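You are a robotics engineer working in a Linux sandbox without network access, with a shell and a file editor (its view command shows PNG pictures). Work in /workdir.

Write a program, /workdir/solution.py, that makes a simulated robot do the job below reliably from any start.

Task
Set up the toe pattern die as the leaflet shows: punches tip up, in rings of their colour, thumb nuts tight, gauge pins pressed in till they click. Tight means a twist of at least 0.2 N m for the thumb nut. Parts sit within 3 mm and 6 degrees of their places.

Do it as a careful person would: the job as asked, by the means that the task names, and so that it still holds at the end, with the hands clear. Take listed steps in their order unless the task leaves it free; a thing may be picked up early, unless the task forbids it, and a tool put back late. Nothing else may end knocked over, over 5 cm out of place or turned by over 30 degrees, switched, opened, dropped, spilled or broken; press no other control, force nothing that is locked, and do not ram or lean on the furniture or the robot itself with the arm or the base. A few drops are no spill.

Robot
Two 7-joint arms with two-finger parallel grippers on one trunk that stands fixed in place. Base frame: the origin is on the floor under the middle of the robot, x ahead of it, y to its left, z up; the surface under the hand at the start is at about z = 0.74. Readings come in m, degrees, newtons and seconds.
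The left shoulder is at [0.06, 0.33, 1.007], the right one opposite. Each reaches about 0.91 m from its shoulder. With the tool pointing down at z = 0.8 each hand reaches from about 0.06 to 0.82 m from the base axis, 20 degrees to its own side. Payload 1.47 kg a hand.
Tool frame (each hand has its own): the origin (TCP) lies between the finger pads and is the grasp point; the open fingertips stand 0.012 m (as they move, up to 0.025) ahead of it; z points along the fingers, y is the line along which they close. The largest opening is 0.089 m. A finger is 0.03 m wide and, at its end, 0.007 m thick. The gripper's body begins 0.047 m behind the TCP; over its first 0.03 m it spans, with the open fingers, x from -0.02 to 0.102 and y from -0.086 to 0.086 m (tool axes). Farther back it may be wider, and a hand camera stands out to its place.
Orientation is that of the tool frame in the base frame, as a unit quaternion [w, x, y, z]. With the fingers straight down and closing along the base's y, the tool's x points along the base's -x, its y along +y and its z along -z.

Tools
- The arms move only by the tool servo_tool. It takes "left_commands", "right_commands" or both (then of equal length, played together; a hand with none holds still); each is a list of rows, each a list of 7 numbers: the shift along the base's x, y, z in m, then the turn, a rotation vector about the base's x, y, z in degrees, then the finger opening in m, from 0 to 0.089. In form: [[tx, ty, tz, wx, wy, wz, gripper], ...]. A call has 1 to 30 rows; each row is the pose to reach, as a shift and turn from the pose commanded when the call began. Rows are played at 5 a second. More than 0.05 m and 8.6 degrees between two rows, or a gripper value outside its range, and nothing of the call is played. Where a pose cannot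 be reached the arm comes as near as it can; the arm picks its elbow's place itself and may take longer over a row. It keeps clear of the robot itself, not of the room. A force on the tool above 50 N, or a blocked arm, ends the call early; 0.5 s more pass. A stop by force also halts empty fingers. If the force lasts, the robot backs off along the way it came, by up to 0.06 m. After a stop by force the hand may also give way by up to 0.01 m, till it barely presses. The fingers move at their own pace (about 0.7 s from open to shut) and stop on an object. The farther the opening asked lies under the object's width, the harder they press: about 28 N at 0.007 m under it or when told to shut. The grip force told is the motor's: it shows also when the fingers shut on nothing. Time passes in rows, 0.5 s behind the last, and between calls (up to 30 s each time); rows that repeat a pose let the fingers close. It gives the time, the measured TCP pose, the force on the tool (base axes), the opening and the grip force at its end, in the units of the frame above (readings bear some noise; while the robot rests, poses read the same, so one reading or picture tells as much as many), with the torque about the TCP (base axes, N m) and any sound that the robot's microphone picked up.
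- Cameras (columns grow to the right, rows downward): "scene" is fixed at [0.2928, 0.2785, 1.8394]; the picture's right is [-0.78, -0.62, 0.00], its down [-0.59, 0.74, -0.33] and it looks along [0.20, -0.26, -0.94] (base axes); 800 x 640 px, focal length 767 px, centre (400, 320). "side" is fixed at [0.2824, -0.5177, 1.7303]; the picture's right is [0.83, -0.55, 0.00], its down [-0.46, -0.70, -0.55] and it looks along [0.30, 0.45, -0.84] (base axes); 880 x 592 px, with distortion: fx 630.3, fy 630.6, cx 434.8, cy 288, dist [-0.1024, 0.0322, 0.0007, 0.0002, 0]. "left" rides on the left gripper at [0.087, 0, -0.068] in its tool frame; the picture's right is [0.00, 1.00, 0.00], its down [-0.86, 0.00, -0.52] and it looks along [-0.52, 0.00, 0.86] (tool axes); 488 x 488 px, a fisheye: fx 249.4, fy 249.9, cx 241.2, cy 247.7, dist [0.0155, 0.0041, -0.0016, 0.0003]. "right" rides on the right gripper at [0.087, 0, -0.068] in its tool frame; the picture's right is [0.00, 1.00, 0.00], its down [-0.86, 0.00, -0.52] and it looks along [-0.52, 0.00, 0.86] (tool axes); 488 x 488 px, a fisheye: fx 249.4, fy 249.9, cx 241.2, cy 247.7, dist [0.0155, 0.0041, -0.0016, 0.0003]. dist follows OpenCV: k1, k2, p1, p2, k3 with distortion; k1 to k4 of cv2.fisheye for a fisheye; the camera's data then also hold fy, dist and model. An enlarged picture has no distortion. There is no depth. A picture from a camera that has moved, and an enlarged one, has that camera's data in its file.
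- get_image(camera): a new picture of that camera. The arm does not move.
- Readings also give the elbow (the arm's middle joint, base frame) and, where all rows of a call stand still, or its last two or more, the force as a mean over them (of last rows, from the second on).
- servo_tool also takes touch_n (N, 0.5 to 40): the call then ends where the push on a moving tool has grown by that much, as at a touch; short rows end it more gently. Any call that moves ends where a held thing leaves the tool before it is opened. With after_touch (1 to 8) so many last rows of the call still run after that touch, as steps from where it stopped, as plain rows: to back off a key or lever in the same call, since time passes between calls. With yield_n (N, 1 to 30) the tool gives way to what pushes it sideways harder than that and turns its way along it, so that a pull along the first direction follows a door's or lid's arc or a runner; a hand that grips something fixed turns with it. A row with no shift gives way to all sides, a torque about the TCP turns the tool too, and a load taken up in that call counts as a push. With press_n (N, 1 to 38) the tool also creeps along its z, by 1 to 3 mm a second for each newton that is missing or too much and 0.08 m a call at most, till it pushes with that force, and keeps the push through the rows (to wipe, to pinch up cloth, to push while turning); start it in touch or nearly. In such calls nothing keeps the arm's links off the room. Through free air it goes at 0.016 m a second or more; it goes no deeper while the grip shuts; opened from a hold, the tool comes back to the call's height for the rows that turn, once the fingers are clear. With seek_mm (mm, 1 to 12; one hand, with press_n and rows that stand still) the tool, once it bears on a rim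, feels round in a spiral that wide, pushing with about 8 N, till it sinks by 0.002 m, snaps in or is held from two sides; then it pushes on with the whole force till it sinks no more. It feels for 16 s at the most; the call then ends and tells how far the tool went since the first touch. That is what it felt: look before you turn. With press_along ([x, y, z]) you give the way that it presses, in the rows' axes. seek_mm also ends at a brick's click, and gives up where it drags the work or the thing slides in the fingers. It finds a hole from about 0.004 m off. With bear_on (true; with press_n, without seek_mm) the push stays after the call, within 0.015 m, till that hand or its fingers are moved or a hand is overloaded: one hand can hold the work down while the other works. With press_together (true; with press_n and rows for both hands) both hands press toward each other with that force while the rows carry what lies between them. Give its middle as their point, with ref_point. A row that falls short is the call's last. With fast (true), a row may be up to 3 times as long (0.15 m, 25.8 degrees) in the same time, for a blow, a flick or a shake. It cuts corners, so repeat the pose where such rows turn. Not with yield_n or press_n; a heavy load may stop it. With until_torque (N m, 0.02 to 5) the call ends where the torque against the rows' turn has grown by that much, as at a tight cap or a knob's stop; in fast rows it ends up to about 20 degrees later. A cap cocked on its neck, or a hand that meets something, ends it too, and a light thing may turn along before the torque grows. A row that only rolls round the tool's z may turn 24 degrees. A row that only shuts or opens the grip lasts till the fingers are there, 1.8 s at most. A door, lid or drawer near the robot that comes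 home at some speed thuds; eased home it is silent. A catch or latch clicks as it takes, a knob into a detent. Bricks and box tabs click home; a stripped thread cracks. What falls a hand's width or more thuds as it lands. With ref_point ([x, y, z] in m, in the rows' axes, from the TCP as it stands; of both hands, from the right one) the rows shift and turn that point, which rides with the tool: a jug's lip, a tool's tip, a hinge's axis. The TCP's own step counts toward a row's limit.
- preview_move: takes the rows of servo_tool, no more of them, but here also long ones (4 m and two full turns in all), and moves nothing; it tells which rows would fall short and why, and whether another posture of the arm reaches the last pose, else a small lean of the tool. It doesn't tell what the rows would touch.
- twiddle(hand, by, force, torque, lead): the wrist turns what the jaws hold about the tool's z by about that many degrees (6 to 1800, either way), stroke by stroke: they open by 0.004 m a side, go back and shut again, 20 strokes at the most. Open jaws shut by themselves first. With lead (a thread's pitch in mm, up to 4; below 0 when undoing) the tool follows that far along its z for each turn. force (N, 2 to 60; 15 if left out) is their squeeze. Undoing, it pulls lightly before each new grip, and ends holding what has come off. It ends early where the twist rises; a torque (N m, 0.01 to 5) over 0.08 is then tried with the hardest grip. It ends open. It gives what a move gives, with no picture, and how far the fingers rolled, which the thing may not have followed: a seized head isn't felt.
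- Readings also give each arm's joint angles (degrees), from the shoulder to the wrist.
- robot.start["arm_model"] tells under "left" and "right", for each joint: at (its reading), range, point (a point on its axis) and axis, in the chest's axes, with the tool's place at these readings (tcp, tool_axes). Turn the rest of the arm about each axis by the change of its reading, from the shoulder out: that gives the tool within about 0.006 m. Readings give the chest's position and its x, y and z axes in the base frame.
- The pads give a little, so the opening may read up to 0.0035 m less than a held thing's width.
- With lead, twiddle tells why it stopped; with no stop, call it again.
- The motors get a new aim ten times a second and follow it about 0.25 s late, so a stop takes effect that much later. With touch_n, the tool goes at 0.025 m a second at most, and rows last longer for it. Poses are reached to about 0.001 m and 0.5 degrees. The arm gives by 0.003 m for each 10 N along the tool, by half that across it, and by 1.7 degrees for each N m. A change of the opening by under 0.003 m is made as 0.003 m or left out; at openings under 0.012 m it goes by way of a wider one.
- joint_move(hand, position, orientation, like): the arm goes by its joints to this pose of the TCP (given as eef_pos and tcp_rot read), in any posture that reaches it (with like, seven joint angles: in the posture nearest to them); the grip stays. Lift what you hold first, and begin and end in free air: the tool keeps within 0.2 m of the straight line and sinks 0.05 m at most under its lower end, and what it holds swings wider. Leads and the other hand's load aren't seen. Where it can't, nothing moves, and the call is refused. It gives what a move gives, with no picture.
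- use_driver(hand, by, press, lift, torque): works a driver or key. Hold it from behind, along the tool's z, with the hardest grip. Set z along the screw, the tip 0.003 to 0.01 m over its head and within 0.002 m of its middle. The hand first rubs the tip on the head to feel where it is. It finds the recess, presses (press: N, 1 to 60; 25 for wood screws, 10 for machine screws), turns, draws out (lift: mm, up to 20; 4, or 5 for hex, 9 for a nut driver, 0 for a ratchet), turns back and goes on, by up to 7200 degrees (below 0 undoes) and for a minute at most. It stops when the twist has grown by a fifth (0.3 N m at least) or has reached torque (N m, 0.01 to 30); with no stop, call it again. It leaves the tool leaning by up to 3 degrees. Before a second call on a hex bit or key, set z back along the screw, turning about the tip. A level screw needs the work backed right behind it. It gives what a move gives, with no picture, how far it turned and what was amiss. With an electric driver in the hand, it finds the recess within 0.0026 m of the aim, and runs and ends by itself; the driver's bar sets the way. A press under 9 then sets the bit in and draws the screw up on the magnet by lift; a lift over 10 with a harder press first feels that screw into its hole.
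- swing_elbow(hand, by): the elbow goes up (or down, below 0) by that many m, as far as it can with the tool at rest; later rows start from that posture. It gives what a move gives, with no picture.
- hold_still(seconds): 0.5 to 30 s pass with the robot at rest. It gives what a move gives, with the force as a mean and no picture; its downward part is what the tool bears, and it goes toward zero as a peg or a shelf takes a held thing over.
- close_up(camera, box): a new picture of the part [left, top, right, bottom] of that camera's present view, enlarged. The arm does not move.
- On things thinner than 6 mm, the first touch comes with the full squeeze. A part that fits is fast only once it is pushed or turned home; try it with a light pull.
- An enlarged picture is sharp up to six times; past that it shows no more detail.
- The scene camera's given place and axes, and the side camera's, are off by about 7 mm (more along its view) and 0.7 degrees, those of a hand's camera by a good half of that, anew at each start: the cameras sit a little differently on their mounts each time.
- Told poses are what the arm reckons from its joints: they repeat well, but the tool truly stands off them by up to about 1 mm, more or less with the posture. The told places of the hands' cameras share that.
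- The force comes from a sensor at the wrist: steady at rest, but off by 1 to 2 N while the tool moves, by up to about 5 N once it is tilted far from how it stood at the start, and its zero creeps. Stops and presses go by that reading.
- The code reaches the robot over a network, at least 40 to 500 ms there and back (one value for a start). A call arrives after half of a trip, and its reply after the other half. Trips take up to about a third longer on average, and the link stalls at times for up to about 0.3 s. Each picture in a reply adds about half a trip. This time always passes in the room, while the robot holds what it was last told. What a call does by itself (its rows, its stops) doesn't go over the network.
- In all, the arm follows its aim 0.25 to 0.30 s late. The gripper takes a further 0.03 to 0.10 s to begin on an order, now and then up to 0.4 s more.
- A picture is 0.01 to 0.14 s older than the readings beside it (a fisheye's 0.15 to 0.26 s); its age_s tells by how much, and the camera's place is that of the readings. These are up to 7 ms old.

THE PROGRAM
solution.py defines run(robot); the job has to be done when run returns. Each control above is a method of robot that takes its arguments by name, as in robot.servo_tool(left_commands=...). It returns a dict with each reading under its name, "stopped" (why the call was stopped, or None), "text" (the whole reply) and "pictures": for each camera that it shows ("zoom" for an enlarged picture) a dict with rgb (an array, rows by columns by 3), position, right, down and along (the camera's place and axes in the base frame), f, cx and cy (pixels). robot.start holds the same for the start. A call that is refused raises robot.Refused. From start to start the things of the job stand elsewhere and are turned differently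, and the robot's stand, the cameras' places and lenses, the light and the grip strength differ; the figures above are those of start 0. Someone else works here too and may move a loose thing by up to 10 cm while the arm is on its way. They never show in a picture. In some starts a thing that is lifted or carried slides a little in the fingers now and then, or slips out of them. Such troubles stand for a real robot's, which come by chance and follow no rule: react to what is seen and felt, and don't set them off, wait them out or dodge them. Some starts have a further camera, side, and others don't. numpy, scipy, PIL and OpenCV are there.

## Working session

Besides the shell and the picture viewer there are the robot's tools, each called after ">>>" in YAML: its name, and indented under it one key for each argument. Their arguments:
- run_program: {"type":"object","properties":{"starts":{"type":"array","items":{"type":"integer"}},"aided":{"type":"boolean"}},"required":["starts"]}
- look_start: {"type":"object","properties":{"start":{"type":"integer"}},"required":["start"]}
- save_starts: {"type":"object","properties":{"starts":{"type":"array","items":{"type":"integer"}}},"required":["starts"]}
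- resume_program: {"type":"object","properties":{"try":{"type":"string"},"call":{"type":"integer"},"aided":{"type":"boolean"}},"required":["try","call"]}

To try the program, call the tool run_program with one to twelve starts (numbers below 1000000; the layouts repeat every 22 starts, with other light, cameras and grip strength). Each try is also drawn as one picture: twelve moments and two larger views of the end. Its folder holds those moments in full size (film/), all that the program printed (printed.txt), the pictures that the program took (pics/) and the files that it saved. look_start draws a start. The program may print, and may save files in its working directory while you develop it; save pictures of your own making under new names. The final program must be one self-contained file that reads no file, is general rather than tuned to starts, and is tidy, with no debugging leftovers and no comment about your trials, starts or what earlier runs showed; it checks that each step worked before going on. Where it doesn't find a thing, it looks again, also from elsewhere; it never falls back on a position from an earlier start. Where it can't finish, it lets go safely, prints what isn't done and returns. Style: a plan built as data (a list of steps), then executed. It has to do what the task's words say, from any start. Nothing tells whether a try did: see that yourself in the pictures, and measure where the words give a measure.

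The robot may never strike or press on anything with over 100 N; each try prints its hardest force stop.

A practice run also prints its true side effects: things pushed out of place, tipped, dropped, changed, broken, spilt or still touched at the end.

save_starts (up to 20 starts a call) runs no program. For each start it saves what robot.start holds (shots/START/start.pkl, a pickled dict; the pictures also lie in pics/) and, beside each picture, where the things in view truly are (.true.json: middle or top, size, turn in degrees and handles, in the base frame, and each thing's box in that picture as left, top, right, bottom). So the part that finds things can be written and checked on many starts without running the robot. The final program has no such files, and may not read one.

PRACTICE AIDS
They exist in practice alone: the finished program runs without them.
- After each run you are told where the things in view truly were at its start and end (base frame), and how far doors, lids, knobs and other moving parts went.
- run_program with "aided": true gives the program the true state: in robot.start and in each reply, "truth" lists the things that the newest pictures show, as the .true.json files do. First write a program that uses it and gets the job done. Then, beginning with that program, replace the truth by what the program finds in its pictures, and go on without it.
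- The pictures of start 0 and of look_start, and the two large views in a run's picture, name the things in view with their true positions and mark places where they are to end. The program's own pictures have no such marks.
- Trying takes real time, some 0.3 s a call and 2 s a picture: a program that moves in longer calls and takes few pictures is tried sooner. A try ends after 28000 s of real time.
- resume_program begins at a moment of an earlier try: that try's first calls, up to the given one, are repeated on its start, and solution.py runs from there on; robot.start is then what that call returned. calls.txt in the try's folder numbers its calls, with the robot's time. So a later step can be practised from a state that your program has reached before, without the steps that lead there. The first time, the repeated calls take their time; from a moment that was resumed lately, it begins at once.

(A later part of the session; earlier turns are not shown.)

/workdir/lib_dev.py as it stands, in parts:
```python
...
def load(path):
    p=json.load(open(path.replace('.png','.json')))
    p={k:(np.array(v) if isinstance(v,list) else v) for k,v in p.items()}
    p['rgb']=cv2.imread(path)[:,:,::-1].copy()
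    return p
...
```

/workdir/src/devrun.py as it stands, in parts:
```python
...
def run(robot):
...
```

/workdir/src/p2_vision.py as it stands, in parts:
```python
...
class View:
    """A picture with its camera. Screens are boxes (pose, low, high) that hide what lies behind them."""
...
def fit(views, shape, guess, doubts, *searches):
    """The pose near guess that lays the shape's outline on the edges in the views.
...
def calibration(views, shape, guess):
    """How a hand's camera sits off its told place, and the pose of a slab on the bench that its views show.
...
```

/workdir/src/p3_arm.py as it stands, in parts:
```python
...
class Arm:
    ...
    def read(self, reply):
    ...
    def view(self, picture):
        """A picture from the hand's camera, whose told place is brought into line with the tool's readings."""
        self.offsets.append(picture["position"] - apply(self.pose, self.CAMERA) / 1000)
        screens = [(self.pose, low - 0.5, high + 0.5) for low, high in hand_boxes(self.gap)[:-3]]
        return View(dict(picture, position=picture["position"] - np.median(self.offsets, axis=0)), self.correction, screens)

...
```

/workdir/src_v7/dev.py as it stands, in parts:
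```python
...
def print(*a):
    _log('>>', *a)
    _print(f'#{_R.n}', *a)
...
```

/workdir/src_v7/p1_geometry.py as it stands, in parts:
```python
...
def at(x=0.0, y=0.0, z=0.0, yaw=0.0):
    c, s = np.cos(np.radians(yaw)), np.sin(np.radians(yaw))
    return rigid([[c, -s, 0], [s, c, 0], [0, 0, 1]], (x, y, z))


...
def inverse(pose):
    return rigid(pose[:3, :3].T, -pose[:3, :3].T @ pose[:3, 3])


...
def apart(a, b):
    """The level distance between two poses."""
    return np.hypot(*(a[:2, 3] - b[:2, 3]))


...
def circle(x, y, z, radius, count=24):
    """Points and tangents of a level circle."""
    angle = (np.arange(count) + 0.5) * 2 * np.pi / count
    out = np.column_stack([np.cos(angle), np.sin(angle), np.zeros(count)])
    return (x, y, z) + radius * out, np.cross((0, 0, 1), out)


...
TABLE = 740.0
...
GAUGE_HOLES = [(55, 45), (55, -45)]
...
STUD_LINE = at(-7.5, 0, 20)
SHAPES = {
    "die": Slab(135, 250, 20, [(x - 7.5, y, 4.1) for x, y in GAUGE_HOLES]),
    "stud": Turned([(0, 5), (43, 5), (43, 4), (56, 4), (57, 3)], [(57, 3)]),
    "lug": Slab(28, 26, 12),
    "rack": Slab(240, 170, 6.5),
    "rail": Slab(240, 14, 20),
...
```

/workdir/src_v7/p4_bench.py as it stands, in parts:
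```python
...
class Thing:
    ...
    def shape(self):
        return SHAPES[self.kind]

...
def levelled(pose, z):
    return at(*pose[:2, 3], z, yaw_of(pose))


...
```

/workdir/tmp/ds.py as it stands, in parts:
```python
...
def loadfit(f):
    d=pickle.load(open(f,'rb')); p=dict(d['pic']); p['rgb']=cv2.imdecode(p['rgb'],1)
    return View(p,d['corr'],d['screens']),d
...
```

```bash
cd /workdir && cat src/devrun.py; ls -d */ | head -80; cat tmp/show.sh tmp/taps.py
```

```text
def _plain(o, memo):
    if id(o) in memo: return ('@ref', id(o))
    if isinstance(o, (Job, Arm, Bench, Thing, Linkage)):
        memo[id(o)] = 1
        return ('@obj', id(o), type(o).__name__, {k: _plain(v, memo) for k, v in vars(o).items() if k not in ('robot', 'turns')})
    if isinstance(o, Step): return ('@step', PLAN.index(o))
    if isinstance(o, list): return [_plain(v, memo) for v in o]
    return o
def _build(o, memo, robot):
    if isinstance(o, tuple) and o and isinstance(o[0], str):
        if o[0] == '@ref': return memo[o[1]]
        if o[0] == '@step': return PLAN[o[1]]
        if o[0] == '@obj':
            x = memo[o[1]] = object.__new__(globals()[o[2]])
            for k, v in o[3].items(): setattr(x, k, _build(v, memo, robot))
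            if o[2] in ('Arm', 'Job'): x.robot = robot
            if o[2] == 'Thing': x.misses = 0
            if o[2] == 'Arm' and not hasattr(x, 'offsets'): x.offsets = []
            return x
    if isinstance(o, list): return [_build(v, memo, robot) for v in o]
    return o
def _save(job, k):
    _pickle.dump((_R.n, _plain(job, {})), open(f'state{k}.pkl', 'wb'))
    _log(f'==== state {k} at call {_R.n}, real {_time.time()-_T0:.0f} s, cpu {_time.process_time():.0f} s')
_T0 = _time.time()
_play = Arm.play
_look_round = Job.look_round
def _look2(self, place, size, turn):
    _R.truth = []
    views = _look_round(self, place, size, turn); out = []
    for k, v in enumerate(views):
        pic = dict(v.picture); pic['rgb'] = cv2.imencode('.png', np.ascontiguousarray(pic['rgb']))[1]
        out.append(dict(pic=pic, corr=inverse(v.told) @ v.pose, screens=v.screens))
    _pickle.dump(dict(views=out, kind=self.last.kind, place=place, size=size, things=[(t.kind, t.pose, t.doubt, bool(t.step)) for t in self.bench.things], truth=_R.truth), open(f'look{_R.n:04d}.pkl', 'wb'))
    return views
Job.look_round = _look2
_sightings = Bench.sightings
def _sightings2(self, kind, views, guesses):
    _QUIET[0] = True
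    try: out = _sightings(self, kind, views, guesses)
    finally: _QUIET[0] = False
    ims = [np.ascontiguousarray(v.picture['rgb'][..., ::-1]) for v in views]
    for k, (score, t) in enumerate(out[:3]):
        _log(f'  -- sighting {kind} {score:.2f} at {np.round(t.centre, 1).tolist()} tilt {tilt_of(t.pose):.0f} yaw {yaw_of(t.pose):.0f}')
        for im, v in zip(ims, views):
            pts = shown_outline(v, t.shape, t.pose)[0]
            if len(pts) and k == 0:
                for u in v.project(apply(t.pose, pts))[::2]: cv2.circle(im, (int(u[0] * 16), int(u[1] * 16)), 12, (0, 0, 255), -1, cv2.LINE_AA, 4)
    cv2.imwrite(f's{_R.n:04d}.jpg', np.hstack([cv2.resize(im, (488, 488)) for im in ims]))
    return out
Bench.sightings = _sightings2
_tip = Job.tip_first
def _tip2(self, thing):
    giver, taker = sorted(self.arms, key=lambda a: not a.load)
    _R.truth = []; out = []
    for arm in (taker, giver):
        v = arm.zoom(thing.shape, thing.pose, 8)
        pic = dict(v.picture); pic['rgb'] = cv2.imencode('.png', np.ascontiguousarray(pic['rgb']))[1]
        out.append(dict(pic=pic, corr=inverse(v.told) @ v.pose, screens=v.screens))
    _pickle.dump(dict(views=out, kind=thing.kind, pose=thing.pose, giver=giver.pose, taker=taker.pose, truth=_R.truth), open(f'tip{_R.n:04d}.pkl', 'wb'))
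    ok = _tip(self, thing)
    for t in _R.truth or []:
        if t['name'] == thing.kind and np.linalg.norm(np.array(t['centre']) * 1e3 - thing.centre) < 15:
            (_log if ok == (t['tilt'] < 90) else print)('tip check', ok, 'true tilt', t['tilt'])
    return ok
Job.tip_first = _tip2
_search = Job.search
def _search2(self, kind, places):
    ok = _search(self, kind, places)
    if ok:
        t = self.bench.things[-1]; print('found', kind, np.round(t.centre).tolist(), 'tilt', round(tilt_of(t.pose))); _save(self, f'f{_R.n}')
    return ok
Job.search = _search2
def run(robot):
    global _R
    _R = robot = _Proxy(robot)
    try:
        try:
            if RESUME and robot.t > 0:
                def when(r):
                    n = _pickle.load(open(f'/workdir/runs/{r[0]}/state{r[1]}.pkl', 'rb'))[0]
                    ts = [(int(a), int(b)) for a, b in re.findall(r'#(\d+) t(\d+) ', open(f'/workdir/runs/{r[0]}/log.txt').read())]
                    return [b for a, b in ts if a <= n][-1]
                r = min(RESUME, key=lambda r: abs(when(r) - robot.t))
                robot.n, st = _pickle.load(open(f'/workdir/runs/{r[0]}/state{r[1]}.pkl', 'rb'))
                job = _build(st, {}, robot); job.turns = cycle((10, -35, 45, -10))
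            else:
                job = Job(robot); job.persist(job.find_die); job.persist(job.survey)
            while job.steps_left() and PLAN.index(job.steps_left()[0]) < STOP:
                _save(job, f'{PLAN.index(job.steps_left()[0]):02d}')
                job.carry_out(job.steps_left()[0])
        except Impasse as e:
            print('Giving up:', e)
            with suppress(Impasse): job.persist(lambda _: job.free_hands())
        with suppress(Impasse): job.persist(job.withdraw)
        print(f'ENDED at step {PLAN.index(job.steps_left()[0])}' if job.steps_left() else 'DONE', f't={robot.t:.0f}')
    except Exception:
        print(_tb.format_exc()[-700:])
_beat = Bench.beat
Bench.beat = lambda self, place: _beat(self, place)[:BEAT]
BEAT = 9

_excess = Linkage.excess
_mind = Arm.mind_posture
def _mind2(self, route, wall):
    e = self.linkage.excess(self.joints, route, wall)
    if e > 0: _log(f'  -- excess {e:.0f}')
    return _mind(self, route, wall)
Arm.mind_posture = _mind2
pics/
runs/
shots/
src/
src_v1/
src_v2/
src_v3/
src_v4/
src_v5/
src_v6/
src_v7/
start0/
tmp/
show () 
{ 
    awk -v a=$2 -v b=$3 '/^  #[0-9]+/{n=substr($1,2)+0} n>=a&&n<=b' runs/$1/log.txt | grep -v "aim err" | sed -e 's/ j\[[^]]*\] ey[-0-9.]*//' -e "s/{'camera': //" | cut -c1-${4:-170}
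}
import sys,re,glob
for run in sorted(sum((glob.glob(f'runs/{a}_start*') for a in sys.argv[1:]),[])):
    out=[]; n=None
    for l in open(run+'/log.txt'):
        if l.startswith('==== state') and 'state f' not in l: out.append('|'+l.split()[2].lstrip('0')+':')
        if '-- let_down' in l: out.append(-1); n=len(out)-1
        elif n is not None and 'touch_n' in l: out[n]+=1
        elif 'close_up' in l or l.startswith('>>'): n=None
    ex=[int(x) for x in re.findall(r'-- excess (\d+)',open(run+'/log.txt').read())]
    print(run[5:],''.join(str(x)+('' if isinstance(x,str) else ' ') for x in out),'excess',sorted(ex)[-4:])
```

```bash
cd /workdir && cp -r src src_v8 && for r in runs/037_start*; do echo $r; grep "_die sup" $r/log.txt | awk '{print}' | cut -c1-150 | tail -n +1 | awk 'NR>17' | head -40; done 2>/dev/null | head -120
```

```text
runs/037_start2050
    f0025_018_die sup 0.96/188 at [624.65, -59.95, 740.26] yaw 0.15 d [0.02, 0.01, 0.26, 0.12, -0.16, 0.04]
    f0025_019_die sup 0.97/188 at [624.45, -59.86, 740.19] yaw 0.11 d [-0.18, 0.11, 0.19, -0.05, -0.07, -0.0]
    f0065_084_die sup 0.99/109 at [625.21, -59.98, 739.79] yaw 0.04 d [0.49, -0.01, -0.21, -0.08, 0.14, -0.02]
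    f0082_088_die sup 0.97/68 at [625.04, -59.89, 740.01] yaw 0.08 d [0.32, 0.08, 0.01, 0.01, 0.0, 0.03]
    f0312_169_die sup 0.98/149 at [624.75, -60.16, 739.61] yaw 0.13 d [0.03, -0.19, -0.39, -0.04, -0.09, 0.08]
    f0329_173_die sup 0.97/165 at [624.3, -59.86, 739.69] yaw 0.11 d [-0.42, 0.11, -0.31, -0.02, -0.16, 0.05]
    f0349_177_die sup 1.00/103 at [625.13, -59.87, 739.8] yaw 0.03 d [0.41, 0.09, -0.2, -0.1, 0.13, -0.03]
    f0367_181_die sup 1.00/128 at [624.63, -59.86, 739.75] yaw 0.13 d [-0.09, 0.11, -0.25, -0.02, -0.12, 0.07]
    f0394_187_die sup 0.72/134 at [625.16, -59.89, 739.83] yaw 0.12 d [0.44, 0.07, -0.17, -0.05, 0.07, 0.06]
    f0424_194_die sup 0.96/139 at [624.48, -60.24, 739.67] yaw 0.03 d [-0.24, -0.27, -0.33, -0.05, -0.07, -0.02]
    f0451_199_die sup 0.90/114 at [624.32, -59.98, 739.83] yaw 0.14 d [-0.4, -0.01, -0.17, -0.0, -0.03, 0.08]
runs/037_start2051
    f0026_018_die sup 0.99/199 at [674.3, -10.0, 739.91] yaw -0.03 d [0.1, 0.02, -0.09, 0.03, -0.51, -0.02]
    f0026_019_die sup 0.99/188 at [674.18, -9.88, 739.98] yaw 0.03 d [-0.02, 0.14, -0.02, 0.07, 0.01, 0.04]
    f0061_084_die sup 0.99/105 at [673.88, -10.67, 739.59] yaw -0.12 d [0.03, -0.22, -0.41, -0.09, 0.2, -0.03]
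    f0079_088_die sup 0.97/67 at [673.55, -10.6, 740.0] yaw 0.00 d [-0.3, -0.15, -0.0, 0.11, 0.07, 0.1]
    f0341_174_die sup 0.99/149 at [674.16, -10.31, 739.52] yaw 0.03 d [0.3, 0.14, -0.48, 0.08, 0.03, 0.12]
    f0378_179_die sup 0.95/168 at [674.3, -10.02, 740.04] yaw -0.01 d [0.45, 0.43, 0.04, 0.08, -0.06, 0.08]
    f0396_183_die sup 0.96/92 at [674.34, -10.95, 738.87] yaw 0.00 d [0.48, -0.5, -1.13, 0.18, 0.0, 0.09]
    f0414_187_die sup 0.99/135 at [674.32, -10.14, 739.89] yaw 0.01 d [0.46, 0.31, -0.11, 0.07, -0.05, 0.1]
    f0440_193_die sup 1.00/143 at [674.2, -10.22, 740.13] yaw 0.03 d [0.35, 0.23, 0.13, 0.08, -0.09, 0.13]
    f0467_200_die sup 0.96/128 at [674.14, -10.19, 739.87] yaw 0.01 d [0.28, 0.26, -0.13, 0.06, -0.05, 0.1]
    f0496_205_die sup 0.92/108 at [674.1, -10.08, 740.19] yaw 0.04 d [0.24, 0.37, 0.19, 0.09, -0.02, 0.14]
    f0502_213_die sup 0.93/123 at [673.81, -10.15, 740.27] yaw 0.05 d [-0.04, 0.29, 0.27, 0.15, -0.04, 0.14]
runs/037_start2101
    f0028_018_die sup 0.88/199 at [725.72, 39.17, 739.05] yaw -0.31 d [0.28, -0.56, -0.95, 0.16, 0.13, 0.18]
    f0028_019_die sup 0.92/199 at [725.55, 39.67, 739.89] yaw -0.59 d [0.11, -0.05, -0.11, 0.05, -0.38, -0.1]
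    f0063_084_die sup 1.00/106 at [724.97, 39.79, 739.71] yaw -0.24 d [-0.09, 0.36, -0.29, -0.09, 0.09, 0.18]
    f0080_088_die sup 0.94/69 at [725.21, 39.61, 740.07] yaw -0.25 d [0.16, 0.18, 0.07, -0.14, -0.1, 0.17]
    f0397_255_die sup 0.95/137 at [724.43, 40.02, 740.22] yaw -0.23 d [-0.63, 0.58, 0.22, -0.14, -0.01, 0.19]
    f0415_259_die sup 0.90/167 at [726.23, 40.22, 740.35] yaw -0.58 d [1.18, 0.8, 0.35, 0.09, -0.2, -0.16]
    f0433_263_die sup 0.82/87 at [725.04, 41.69, 739.54] yaw -0.29 d [-0.03, 2.26, -0.46, -0.17, -0.03, 0.13]
    f0482_269_die sup 0.69/133 at [725.19, 39.71, 740.15] yaw -0.27 d [0.13, 0.28, 0.15, -0.02, 0.08, 0.15]
    f0536_277_die sup 0.76/152 at [726.35, 39.79, 739.77] yaw -0.55 d [1.29, 0.37, -0.23, 0.13, -0.35, -0.13]
    f0563_284_die sup 0.83/115 at [725.98, 40.56, 740.11] yaw -0.58 d [0.91, 1.13, 0.11, 0.3, 0.13, -0.16]
    f0569_292_die sup 0.81/117 at [726.08, 40.57, 740.2] yaw -0.53 d [1.02, 1.15, 0.2, 0.27, 0.12, -0.11]
    f0598_297_die sup 0.71/102 at [728.49, 40.52, 740.29] yaw -0.48 d [3.43, 1.11, 0.29, -0.03, 0.03, -0.06]
    f0616_305_die sup 0.72/99 at [728.49, 40.7, 740.17] yaw -0.49 d [3.43, 1.29, 0.17, -0.01, 0.02, -0.07]
    f0634_313_die sup 0.87/110 at [726.0, 40.86, 740.38] yaw -0.51 d [0.94, 1.44, 0.38, 0.21, -0.08, -0.09]
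runs/037_start2104
    f0026_018_die sup 0.86/199 at [627.71, 42.55, 739.79] yaw 0.16 d [1.13, 6.82, -0.2, -0.06, 0.24, 0.02]
    f0026_019_die sup 0.99/188 at [626.62, 35.63, 740.06] yaw 0.14 d [0.03, -0.1, 0.06, -0.02, 0.01, -0.0]
    f0061_084_die sup 0.99/103 at [624.63, 40.12, 740.03] yaw 0.08 d [0.41, 0.3, 0.03, -0.06, -0.03, -0.04]
    f0078_088_die sup 0.96/99 at [624.57, 40.36, 740.22] yaw 0.08 d [0.35, 0.55, 0.22, -0.13, -0.08, -0.04]
    f0305_169_die sup 0.95/172 at [624.6, 40.05, 740.02] yaw 0.07 d [0.38, 0.23, 0.02, 0.03, -0.07, -0.06]
    f0326_173_die sup 0.96/156 at [623.94, 39.74, 740.22] yaw 0.10 d [-0.29, -0.08, 0.22, 0.05, 0.02, -0.02]
    f0344_177_die sup 0.99/98 at [624.61, 40.12, 740.03] yaw 0.09 d [0.39, 0.3, 0.03, -0.12, -0.09, -0.03]
    f0361_181_die sup 0.95/133 at [624.54, 39.9, 739.62] yaw 0.05 d [0.31, 0.09, -0.38, 0.08, -0.08, -0.07]
    f0387_187_die sup 0.93/117 at [624.05, 39.64, 740.36] yaw 0.18 d [-0.17, -0.17, 0.36, 0.04, 0.06, 0.06]
    f0414_194_die sup 0.92/135 at [624.68, 38.92, 740.21] yaw 0.18 d [0.46, -0.9, 0.21, 0.08, -0.02, 0.06]
    f0443_199_die sup 0.94/108 at [624.11, 39.23, 740.5] yaw 0.20 d [-0.12, -0.58, 0.5, 0.16, 0.11, 0.07]
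```

```bash
cd /workdir && grep -E "_die sup|>>|^      die" runs/037_start2104/log.txt | head -22 | cut -c1-150; echo; grep -E "_die sup|>>|^      die" runs/037_start2101/log.txt | head -21 | cut -c1-150; cat lib_dev.py | head -40
```

```text
    f0008_001_die sup 0.93/207 at [625.8, 36.75, 737.22] yaw 0.43 d [3.8, 0.75, -2.78, 0.61, -0.02, 0.43]
    f0008_002_die sup 0.44/207 at [625.43, 12.46, 738.92] yaw 0.20 d [3.43, 6.46, -1.08, -0.21, 0.11, 0.2]
    f0008_003_die sup 0.51/207 at [625.26, 60.48, 738.77] yaw 0.14 d [3.26, -5.52, -1.23, -0.14, 0.13, 0.14]
    f0017_004_die sup 0.98/199 at [621.6, 46.29, 731.53] yaw 0.35 d [-4.14, 9.57, -8.47, -0.38, 0.17, -0.08]
    f0017_005_die sup 0.97/188 at [618.67, 36.68, 731.34] yaw 0.44 d [-7.13, -0.01, -8.66, -0.12, -0.21, 0.01]
    f0017_006_die sup 0.96/188 at [628.72, 35.45, 731.16] yaw 0.40 d [2.91, -1.32, -8.84, 0.19, -0.02, -0.03]
    f0017_007_die sup 0.99/188 at [621.35, 35.09, 730.7] yaw 0.39 d [-4.47, -1.63, -9.3, -0.28, -0.3, -0.04]
    f0017_008_die sup 0.98/199 at [624.24, 40.1, 740.23] yaw 0.01 d [-0.0, -0.04, 0.24, -0.18, 0.03, -0.06]
    f0017_009_die sup 0.97/188 at [624.25, 40.17, 739.93] yaw 0.10 d [0.01, 0.03, -0.07, -0.0, -0.0, 0.03]
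    f0017_010_die sup 0.96/188 at [624.26, 40.16, 739.8] yaw 0.06 d [0.01, 0.02, -0.2, -0.02, 0.05, -0.01]
    f0017_011_die sup 0.99/188 at [624.18, 40.11, 740.01] yaw 0.07 d [-0.06, -0.03, 0.01, -0.06, -0.15, 0.0]
    f0026_012_die sup 0.51/188 at [639.21, 35.35, 750.78] yaw -1.00 d [13.39, -1.51, 10.78, -0.9, -0.88, -1.43]
    f0026_013_die sup 0.97/188 at [629.02, 37.76, 749.45] yaw 0.33 d [3.22, 0.99, 9.45, -0.55, 0.45, -0.11]
    f0026_014_die sup 0.50/199 at [634.59, 45.71, 754.08] yaw 0.50 d [8.85, 8.89, 14.08, 1.56, -1.1, 0.06]
    f0026_015_die sup 0.99/187 at [626.23, 35.38, 750.51] yaw 0.22 d [0.41, -1.38, 10.51, -0.56, 0.15, -0.21]
    f0026_016_die sup 0.98/188 at [620.09, 37.78, 739.22] yaw 0.14 d [-6.5, 2.06, -0.79, 0.04, -0.09, 0.0]
    f0026_017_die sup 0.97/188 at [626.47, 35.9, 739.8] yaw 0.13 d [-0.13, 0.17, -0.2, -0.05, 0.28, -0.01]
    f0026_018_die sup 0.86/199 at [627.71, 42.55, 739.79] yaw 0.16 d [1.13, 6.82, -0.2, -0.06, 0.24, 0.02]
    f0026_019_die sup 0.99/188 at [626.62, 35.63, 740.06] yaw 0.14 d [0.03, -0.1, 0.06, -0.02, 0.01, -0.0]
      die [624.2, 39.8, 740.0] yaw 0.1 
    f0061_084_die sup 0.99/103 at [624.63, 40.12, 740.03] yaw 0.08 d [0.41, 0.3, 0.03, -0.06, -0.03, -0.04]
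    f0078_088_die sup 0.96/99 at [624.57, 40.36, 740.22] yaw 0.08 d [0.35, 0.55, 0.22, -0.13, -0.08, -0.04]

    f0010_001_die sup 0.91/207 at [726.54, 38.89, 741.01] yaw -0.28 d [0.54, 0.89, 1.01, -0.27, -0.08, -0.28]
    f0010_002_die sup 0.56/207 at [726.93, 56.57, 740.24] yaw -0.11 d [0.93, -11.43, 0.24, 0.03, -0.15, -0.11]
    f0010_003_die sup 0.61/207 at [726.7, 20.65, 740.66] yaw -0.11 d [0.7, 12.65, 0.66, 0.03, -0.1, -0.11]
    f0019_004_die sup 0.94/199 at [723.3, 38.65, 739.6] yaw -0.23 d [-3.24, -0.26, -0.4, -0.39, -0.28, 0.06]
    f0019_005_die sup 0.96/188 at [725.94, 38.67, 738.86] yaw -0.09 d [-0.6, -0.22, -1.14, -0.35, -0.12, 0.2]
    f0019_006_die sup 0.99/188 at [725.1, 40.8, 739.11] yaw -0.11 d [-1.45, 1.91, -0.89, 0.17, -0.22, 0.18]
    f0019_007_die sup 0.99/188 at [726.02, 38.6, 739.41] yaw -0.17 d [-0.52, -0.29, -0.59, -0.32, -0.36, 0.11]
    f0019_008_die sup 0.94/199 at [724.27, 39.63, 740.68] yaw -0.37 d [-0.27, 0.21, 0.68, -0.31, -0.41, -0.12]
    f0019_009_die sup 0.96/188 at [724.71, 39.39, 739.76] yaw -0.22 d [0.17, -0.03, -0.24, -0.19, -0.0, 0.02]
    f0019_010_die sup 0.99/188 at [724.51, 39.39, 740.03] yaw -0.25 d [-0.03, -0.03, 0.03, 0.05, -0.08, 0.0]
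    f0019_011_die sup 0.99/188 at [724.57, 39.51, 739.84] yaw -0.27 d [0.03, 0.09, -0.16, -0.12, -0.26, -0.02]
    f0028_012_die sup 0.98/188 at [725.05, 37.4, 740.46] yaw -0.32 d [-1.48, -1.5, 0.46, -0.28, -0.56, -0.03]
    f0028_013_die sup 0.70/188 at [728.03, 39.51, 740.86] yaw -0.34 d [1.49, 0.63, 0.86, 0.5, -0.22, -0.05]
    f0028_014_die sup 0.71/199 at [722.27, 41.74, 740.9] yaw -0.27 d [-4.28, 2.83, 0.9, 0.43, -2.24, 0.01]
    f0028_015_die sup 0.93/199 at [727.99, 39.85, 741.67] yaw -0.43 d [1.45, 0.97, 1.67, 0.29, -0.76, -0.15]
    f0028_016_die sup 0.98/188 at [725.5, 39.78, 739.86] yaw -0.46 d [0.06, 0.05, -0.14, 0.1, -0.34, 0.03]
    f0028_017_die sup 0.70/188 at [725.56, 39.27, 739.77] yaw -0.48 d [0.12, -0.46, -0.23, 0.24, 0.04, 0.01]
    f0028_018_die sup 0.88/199 at [725.72, 39.17, 739.05] yaw -0.31 d [0.28, -0.56, -0.95, 0.16, 0.13, 0.18]
    f0028_019_die sup 0.92/199 at [725.55, 39.67, 739.89] yaw -0.59 d [0.11, -0.05, -0.11, 0.05, -0.38, -0.1]
      die [725.1, 39.4, 740.0] yaw -0.4 
    f0063_084_die sup 1.00/106 at [724.97, 39.79, 739.71] yaw -0.24 d [-0.09, 0.36, -0.29, -0.09, 0.09, 0.18]
import cv2, numpy as np, json
def load(path):
    p=json.load(open(path.replace('.png','.json')))
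    p={k:(np.array(v) if isinstance(v,list) else v) for k,v in p.items()}
    p['rgb']=cv2.imread(path)[:,:,::-1].copy()
    return p
def montage(paths,out,cols=3,scale=1.0):
    ims=[cv2.imread(p) if isinstance(p,str) else p for p in paths]
    ims=[cv2.resize(i,None,fx=scale,fy=scale,interpolation=cv2.INTER_AREA if scale<1 else cv2.INTER_CUBIC) for i in ims]
    h=max(i.shape[0] for i in ims); w=max(i.shape[1] for i in ims)
    rows=(len(ims)+cols-1)//cols
    M=np.zeros((rows*h,cols*w,3),np.uint8)
    for k,i in enumerate(ims):
        M[k//cols*h:k//cols*h+i.shape[0],k%cols*w:k%cols*w+i.shape[1]]=i
        lab=paths[k].split('/')[-1] if isinstance(paths[k],str) else str(k)
        cv2.putText(M,lab,(k%cols*w+4,k//cols*h+14),0,0.45,(0,255,255),1)
    cv2.imwrite(out,M)
```

```bash
cd /workdir && ls runs | awk -F_ '{print $1}' | uniq -c | tr '\n' ' '; python3 - <<'E'
import json,glob
t=json.load(open(glob.glob('shots/11/pics/*scene.true.json')[0]))
print([x for x in (t if isinstance(t,list) else t['things']) if 'die' in x['name']][:2])
E
for r in runs/03[0-7]_start*; do echo -n "$r $(grep -c '_die sup' $r/log.txt); "; done
```

```text
      1 003       1 004       1 005       1 006       1 007       4 008       1 009       1 010       1 011       1 012       1 013       1 014       1 015       2 016      12 017       6 018       1 019      10 020       1 021       1 022       2 023       8 024       4 025      10 026       8 027       1 028       4 029       4 030       1 031       5 032       6 033       6 034       4 035       6 036       4 037 []
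runs/030_start2024 31; runs/030_start2025 26; runs/030_start2026 21; runs/030_start2027 26; runs/031_start2027 2; runs/032_start2028 21; runs/032_start2029 20; runs/032_start2030 19; runs/032_start2031 21; runs/032_start2032 21; runs/033_start2033 21; runs/033_start2034 20; runs/033_start2035 21; runs/033_start2036 19; runs/033_start2037 21; runs/033_start2038 20; runs/034_start2039 21; runs/034_start2040 21; runs/034_start2041 21; runs/034_start2042 21; runs/034_start2043 21; runs/034_start2044 21; runs/035_start2045 21; runs/035_start2046 21; runs/035_start2047 21; runs/035_start2065 21; runs/036_start2048 21; runs/036_start2049 28; runs/036_start2050 26; runs/036_start2051 28; runs/036_start2052 28; runs/036_start2053 28; runs/037_start2050 28; runs/037_start2051 29; runs/037_start2101 31; runs/037_start2104 28; 
```

```bash
cd /workdir && python3 - <<'E'
import json,glob
for s in range(0,22):
    t=json.load(open(glob.glob(f'shots/{s}/pics/*scene.true.json')[0]))
    t=t if isinstance(t,list) else t['things']
    if s==0: print(sorted({x['name'] for x in t}))
    d=[x for x in t if 'base' in x['name'] or 'shoe' in x['name'] or 'stud' in x['name']]
    if s<3: print(d[:3])
E
cat tmp/pl.py | head -40
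```

```text
['backing plate', 'large punch', 'medium punch', 'punch holder', 'small punch', 'stripper plate', 'urethane spring']
[]
[]
[]
exec(open('tmp/world.py').read().split("if __name__")[0])
exec(open('tmp/v2.py').read().split('def box_edges')[0].replace("exec(open('tmp/ds.py').read())",open('tmp/ds.py').read().split("p[1-9]*.py'))))")[1]))
def desc(g,pl,goal):
    th=g.thing; a=attitude_of(th.pose@g.grip.tool)
    s=f"{th.kind[:2]}{g.arm.side[0].upper()}{a[1]:.0f}"+(f"E{(g.grip.tool[1,3]):.0f}" if g.grip.gap>th.shape.width and th.kind not in PLATES else '')+('n' if g.opening<open_gap(g.grip.gap) else '')
    return s+('' if pl is goal else f'[hand {attitude_of(pl.offer)[1]:.0f} z{pl.offer[2,3]-740:.0f}]' if isinstance(pl,Handover) else '[bed]' if stance_of(pl.poses[0]) else '[hole]' if pl.guide else '[stand]')
def plan(job,step):
    b=job.bench; out=[]; goal=goal_of(job,step)
    for _ in range(7):
        things=b.loose(step.kind)
        mv=job.planner().move([t for t in things if t.astray] or things,goal)
        if not mv: return out+['NONE']
        g,pl=mv; th=g.thing; out.append(desc(g,pl,goal))
        if b.in_block(th): b.holes.add(min(SLOTS, key=lambda slot: apart(b.one("block").pose @ at(*slot), th.pose)))
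        if pl is goal or isinstance(pl,Handover): return out
        th.pose,th.step,th.astray,th.doubt=pl.poses[0],pl.step,not pl.guide,0
    return out+['LOOP']
def one(f):
    d=loadds(f); fix_bench(d); b=d['bench']; T=L[f]; t0=time.time()
    job=world('026_start2003'); job.bench=b
    for t in b.things:
        t.step=PLAN[0] if t.kind in ('backing plate','punch holder') else None
        if t.kind in RINGS and not b.in_block(t) and not b.lies_on(t,'punch holder'): t.kind='large punch' if d['kind']!='large punch' else 'small punch'
    ax=T[:3,2]; T=at(*apply(T,(0,0,20)),np.degrees(np.arctan2(ax[1],ax[0])))@tipped(tilt_of(T))@at(z=-20)
    b.things.append(Thing(d['kind'],T,1,True))
    step=[s for s in PLAN if s.kind==d['kind']][0]
    return f"{d['tag']} t{tilt_of(T):3.0f} "+' '.join(plan(job,step))+f' {time.time()-t0:.0f}s'
if __name__=='__main__':
    with Pool(2) as p: X=p.map(one,FILES)
    X.sort(key=lambda r:r[10:14])
    for a,b in zip(X[::2],X[1::2]+['']): print(a.ljust(66),b)
```

```bash
cd /workdir && cat > tmp/chroma.py <<'E'
exec(open('tmp/ds.py').read())
import re,os
from multiprocessing import Pool
def tint(view,mix):
    if mix is None: return view
    r,g,b=np.moveaxis(view.picture['rgb'].astype(np.float32),-1,0)
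    if mix=='ratio':
        im=np.dstack([128+200*(b-r)/(r+g+b+40),0*r,0*r])
    else:
        im=np.dstack([np.maximum(60+b-r,0), mix*g, 0*g])
    return View(dict(view.picture,rgb=im),inverse(view.told)@view.pose,view.screens)
def one(run):
    fs=sorted(glob.glob(run+'/f*_die.pkl'))
    by={}
    for f in fs: by.setdefault(os.path.basename(f)[1:5],[]).append(f)
    cal=[v for v in by.values() if len(v)==8]; sights=[v[0] for k,v in by.items() if len(v)==1 and int(k)>30]
    if len(cal)!=2: return ''
    out=run[5:]
    for mix in (None,0,0.2,'ratio'):
        res=[];old=[]
        for files in cal:
            L=[loadfit(f) for f in files[:4]]; old.append(loadfit(files[-1])[1]['corr'])
            views=[tint(v,mix) for v,_ in L]
            res.append(calibration(views,SHAPES['die'],L[0][1]['guess']))
        die=levelled((res[0][1]+res[1][1])/2,TABLE); ds=[];sups=[]
        for f in sights:
            v,d=loadfit(f); k=np.argmin([abs(d['corr']-o)[:3,3].sum() for o in old]); v.pose=v.told@res[k][0]
            ft=fit([tint(v,mix)],SHAPES['die'],die,d['doubts'],*d['searches']); ds.append(apart(ft.pose,die)); sups.append(ft.support)
        out+=f"\n  {str(mix):6} die {die[0,3]:.1f} {die[1,3]:.1f} L-R {np.round((res[0][1]-res[1][1])[:2,3],1)} good {res[0][2]}{res[1][2]} sights "+(f"mean {np.mean(ds):.2f} max {np.max(ds):.2f} sup {np.min(sups):.2f}" if ds else '')
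    return out
if __name__=='__main__':
    with Pool(2) as p:
        for o in p.imap(one,sorted(sum((glob.glob(f'runs/{a}*') for a in sys.argv[1:]),[]))): print(o,flush=True)
E
export OMP_NUM_THREADS=1; time python3 tmp/chroma.py 037 036 030
```

```text
030_start2024
  None   die 624.2 -10.9 L-R [-0.6  1.8] good 44 sights mean 1.18 max 1.53 sup 0.79
  0      die 624.2 -10.9 L-R [-0.3  1.6] good 44 sights mean 1.14 max 1.36 sup 0.61
  0.2    die 624.2 -10.8 L-R [-0.3  1.6] good 44 sights mean 1.20 max 1.59 sup 0.72
  ratio  die 624.2 -10.8 L-R [-0.3  1.8] good 42 sights mean 1.28 max 1.67 sup 0.56
030_start2025
  None   die 673.8 -60.2 L-R [-0.5 -0.8] good 34 sights mean 0.82 max 1.93 sup 0.80
  0      die 673.8 -60.2 L-R [-0.5 -0.9] good 44 sights mean 0.61 max 1.13 sup 0.63
  0.2    die 673.8 -60.2 L-R [-0.5 -1. ] good 44 sights mean 0.63 max 1.24 sup 0.78
  ratio  die 673.8 -60.1 L-R [-0.6 -0.8] good 13 sights mean 0.47 max 1.42 sup 0.70
030_start2026
  None   die 624.6 89.7 L-R [-0.7  2.3] good 44 sights mean 1.04 max 1.18 sup 0.99
  0      die 624.7 89.7 L-R [-0.7  2.2] good 44 sights mean 1.16 max 1.29 sup 0.99
  0.2    die 624.6 89.7 L-R [-0.6  2.2] good 44 sights mean 1.14 max 1.28 sup 0.99
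  ratio  die 624.7 89.9 L-R [-0.7  2.4] good 44 sights mean 1.14 max 1.28 sup 0.91
030_start2027
  None   die 674.9 39.9 L-R [ 1.5 -1.8] good 44 sights mean 1.03 max 1.49 sup 0.87
  0      die 674.9 39.9 L-R [ 1.6 -1.8] good 44 sights mean 0.81 max 1.46 sup 0.66
  0.2    die 674.9 39.9 L-R [ 1.6 -1.8] good 44 sights mean 0.85 max 1.43 sup 0.70
  ratio  die 675.0 39.9 L-R [ 1.8 -1.8] good 23 sights mean 0.67 max 0.88 sup 0.57
036_start2048
  None   die 625.1 89.7 L-R [-0.9  1. ] good 44 sights mean 0.49 max 0.64 sup 0.96
  0      die 625.1 89.7 L-R [-0.9  1. ] good 44 sights mean 0.53 max 0.74 sup 1.00
  0.2    die 625.1 89.7 L-R [-0.8  1. ] good 44 sights mean 0.51 max 0.70 sup 1.00
  ratio  die 625.2 89.8 L-R [-0.8  0.9] good 44 sights mean 0.74 max 0.83 sup 0.92
036_start2049
  None   die 674.4 40.1 L-R [-0.8 -1.1] good 44 sights mean 0.87 max 1.31 sup 0.94
  0      die 674.4 40.1 L-R [-0.9 -1.4] good 44 sights mean 0.82 max 1.30 sup 0.86
  0.2    die 674.4 40.1 L-R [-0.8 -1.3] good 44 sights mean 0.84 max 1.36 sup 0.89
  ratio  die 674.4 40.3 L-R [-0.7 -1.4] good 43 sights mean 0.79 max 1.78 sup 0.68
036_start2050
  None   die 624.6 -59.7 L-R [-0.9 -1.6] good 44 sights mean 1.03 max 1.70 sup 0.72
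  0      die 624.6 -59.7 L-R [-0.8 -1.7] good 44 sights mean 1.07 max 1.23 sup 0.84
  0.2    die 624.6 -59.7 L-R [-0.8 -1.7] good 44 sights mean 1.06 max 1.24 sup 0.82
  ratio  die 624.8 -59.5 L-R [-0.6 -1.6] good 43 sights mean 1.14 max 1.63 sup 0.62
036_start2051
  None   die 673.8 -10.7 L-R [ 1.6 -0.7] good 44 sights mean 0.91 max 1.28 sup 0.69
  0      die 674.0 -10.6 L-R [ 1.6 -0.7] good 44 sights mean 0.78 max 1.22 sup 0.74
  0.2    die 673.9 -10.6 L-R [ 1.5 -0.8] good 44 sights mean 0.77 max 1.21 sup 0.78
  ratio  die 674.0 -10.5 L-R [ 1.5 -0.8] good 32 sights mean 0.68 max 1.15 sup 0.62
036_start2052
  None   die 624.9 -110.5 L-R [1.2 1.1] good 34 sights mean 1.02 max 1.33 sup 0.69
  0      die 625.0 -110.3 L-R [1.4 1.2] good 44 sights mean 1.13 max 1.47 sup 0.71
  0.2    die 625.0 -110.3 L-R [1.4 1.2] good 44 sights mean 1.18 max 1.47 sup 0.72
  ratio  die 625.1 -110.1 L-R [1.4 1.3] good 13 sights mean 1.18 max 1.59 sup 0.63
036_start2053
  None   die 674.3 -110.2 L-R [1. 2.] good 44 sights mean 0.97 max 1.70 sup 0.67
  0      die 674.3 -110.3 L-R [0.9 1.8] good 44 sights mean 0.97 max 1.28 sup 0.71
  0.2    die 674.3 -110.3 L-R [0.9 1.8] good 44 sights mean 0.94 max 1.21 sup 0.71
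  ratio  die 674.2 -110.0 L-R [0.6 1.9] good 43 sights mean 1.26 max 1.66 sup 0.63
037_start2050
  None   die 624.7 -60.0 L-R [ 0.2 -0. ] good 44 sights mean 0.35 max 0.48 sup 0.71
  0      die 624.8 -59.9 L-R [ 0.3 -0. ] good 44 sights mean 0.28 max 0.48 sup 0.83
  0.2    die 624.8 -59.9 L-R [ 0.3 -0. ] good 44 sights mean 0.32 max 0.55 sup 0.82
  ratio  die 624.9 -59.8 L-R [0.4 0.1] good 43 sights mean 0.39 max 0.73 sup 0.63
037_start2051
  None   die 673.9 -10.5 L-R [-0.7 -0.9] good 44 sights mean 0.42 max 0.64 sup 0.90
  0      die 674.0 -10.4 L-R [-0.6 -0.9] good 44 sights mean 0.53 max 0.81 sup 0.69
  0.2    die 674.0 -10.4 L-R [-0.6 -0.9] good 44 sights mean 0.49 max 0.79 sup 0.74
  ratio  die 674.0 -10.3 L-R [-0.7 -0.9] good 32 sights mean 0.78 max 1.03 sup 0.66
037_start2101
  None   die 725.0 39.5 L-R [-1.  -0.1] good 43 sights mean 1.71 max 4.20 sup 0.67
  0      die 725.0 39.5 L-R [-0.9 -0.1] good 43 sights mean 1.08 max 1.98 sup 0.61
  0.2    die 725.1 39.4 L-R [-0.9 -0.2] good 43 sights mean 1.17 max 2.05 sup 0.63
  ratio  die 725.0 39.7 L-R [-0.9 -0.2] good 43 sights mean 1.06 max 1.59 sup 0.52
037_start2104
  None   die 624.3 39.9 L-R [-0.1  0.6] good 43 sights mean 0.42 max 0.86 sup 0.88
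  0      die 624.3 39.8 L-R [0.1 0.6] good 44 sights mean 0.50 max 1.45 sup 0.80
  0.2    die 624.3 39.8 L-R [0.1 0.6] good 44 sights mean 0.53 max 1.43 sup 0.89
  ratio  die 624.4 40.0 L-R [0.1 0.8] good 43 sights mean 0.74 max 2.22 sup 0.74<string>:487: RuntimeWarning: invalid value encountered in sqrt

real	0m37.287s
user	1m8.802s
sys	0m3.863s
```

```bash
cd /workdir && python3 - <<'E'
import cv2,glob,numpy as np
fs=[glob.glob(f'runs/037_start2101/f*_{n}_die.jpg')[0] for n in ('013','014','259','297')]
ims=[cv2.imread(f) for f in fs]; print([i.shape for i in ims])
M=np.zeros((1000,1000,3),np.uint8)
for k,i in enumerate(ims):
    s=500/max(i.shape[:2]); i=cv2.resize(i,None,fx=s,fy=s,interpolation=cv2.INTER_AREA); M[k//2*500:k//2*500+i.shape[0],k%2*500:k%2*500+i.shape[1]]=i
cv2.imwrite('tmp/a.png',M)
E
```

```text
[(488, 488, 3), (488, 488, 3), (488, 488, 3), (488, 488, 3)]
```

View /workdir/tmp/a.png

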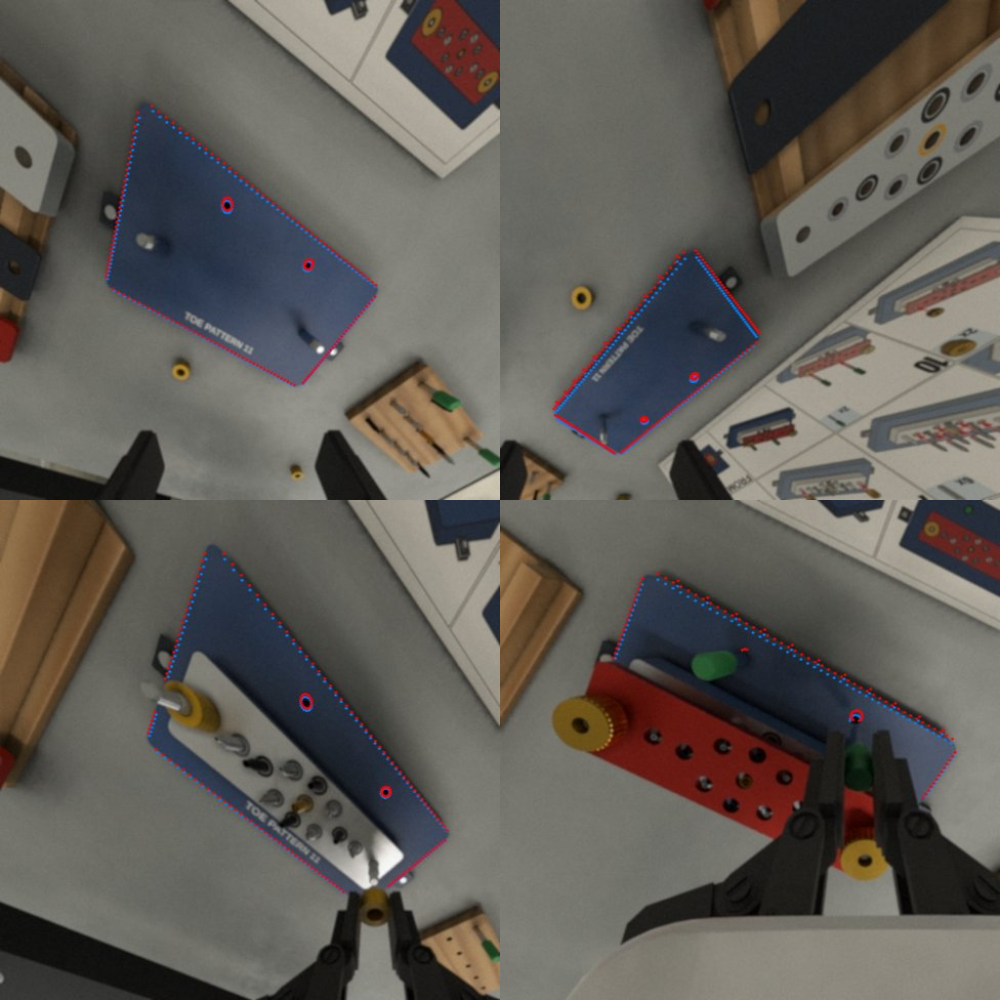

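```bash
cd /workdir && cat > tmp/chroma2.py <<'E'
exec(open('tmp/chroma.py').read().split('def one')[0])
class Hole:
    slender=False; low=np.array([-4.1,-4.1,0]); high=np.array([4.1,4.1,0.]); 
    def outline(s,eye): return circle(0,0,0,4.1,32)
def one(run):
    fs=sorted(glob.glob(run+'/f*_die.pkl')); by={}
    for f in fs: by.setdefault(os.path.basename(f)[1:5],[]).append(f)
    sights=[v[0] for k,v in by.items() if len(v)==1 and int(k)>30]; out=[]
    for f in sights:
        v,d=loadfit(f); die=d['guess']
        if len(d['searches'])!=1: continue
        fits=[fit([tint(v,m)],SHAPES['die'],die,dd,s) for m,dd,s in ((None,d['doubts'],d['searches'][0]),(0,d['doubts'],d['searches'][0]),(0.2,d['doubts'],d['searches'][0]),(0.2,(1,1,.5,.2,.2,.3),(1.5,1.5,0,0,0,0)),(None,(1,1,.5,.2,.2,.3),(1.5,1.5,0,0,0,0)))]
        for p in GAUGE_HOLES:
            rel=STUD_LINE@at(*p); h=fit([v],Hole(),die@rel,(2,2,.05,0,0,0),(2.5,2.5,0,0,0,0))
            if h.shown>28 and h.support>0.85:
                e=[]
                for ft in fits:
                    q=(ft.pose@rel)[:3,3]; ray=q-v.pose[:3,3]; q=q-ray*(q[2]-h.pose[2,3])/ray[2]; e.append(np.hypot(*(q-h.pose[:3,3])[:2]))
                out.append((f[5:],e+[apart(h.pose,die@rel)]))
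    return out
if __name__=='__main__':
    with Pool(2) as p: X=sum(p.map(one,sorted(sum((glob.glob(f'runs/{a}*') for a in sys.argv[1:]),[]))),[])
    E=np.array([e for _,e in X]); print(len(E)); print('mean',E.mean(0).round(2)); print('p90',np.percentile(E,90,axis=0).round(2)); print('max',E.max(0).round(2))
    for f,e in X:
        if max(e[:-1])>1.0: print(f,np.round(e,2))
E
export OMP_NUM_THREADS=1; time python3 tmp/chroma2.py 037 036 030 026 025 024 2>&1 | tail -40
```

```text
160
mean [0.21 0.16 0.1  0.1  0.21 0.84]
p90 [0.32 0.3  0.18 0.19 0.32 1.46]
max [1.24 0.54 0.35 0.35 1.24 3.08]
036_start2051/f0608_257_die.pkl [1.08 0.27 0.18 0.18 1.09 0.75]
036_start2051/f0608_257_die.pkl [1.24 0.2  0.18 0.18 1.24 0.29]
036_start2052/f0503_191_die.pkl [1.04 0.04 0.01 0.01 1.04 0.74]
036_start2052/f0503_191_die.pkl [1.16 0.16 0.13 0.13 1.16 0.7 ]
036_start2053/f0579_203_die.pkl [1.03 0.15 0.11 0.1  1.03 1.26]
036_start2053/f0579_203_die.pkl [1.07 0.23 0.17 0.17 1.07 1.2 ]
037_start2101/f0482_269_die.pkl [1.04 0.2  0.11 0.12 0.99 1.13]
037_start2101/f0482_269_die.pkl [1.01 0.21 0.18 0.17 0.76 0.83]
real	0m11.334s
user	0m18.593s
sys	0m1.566s
```

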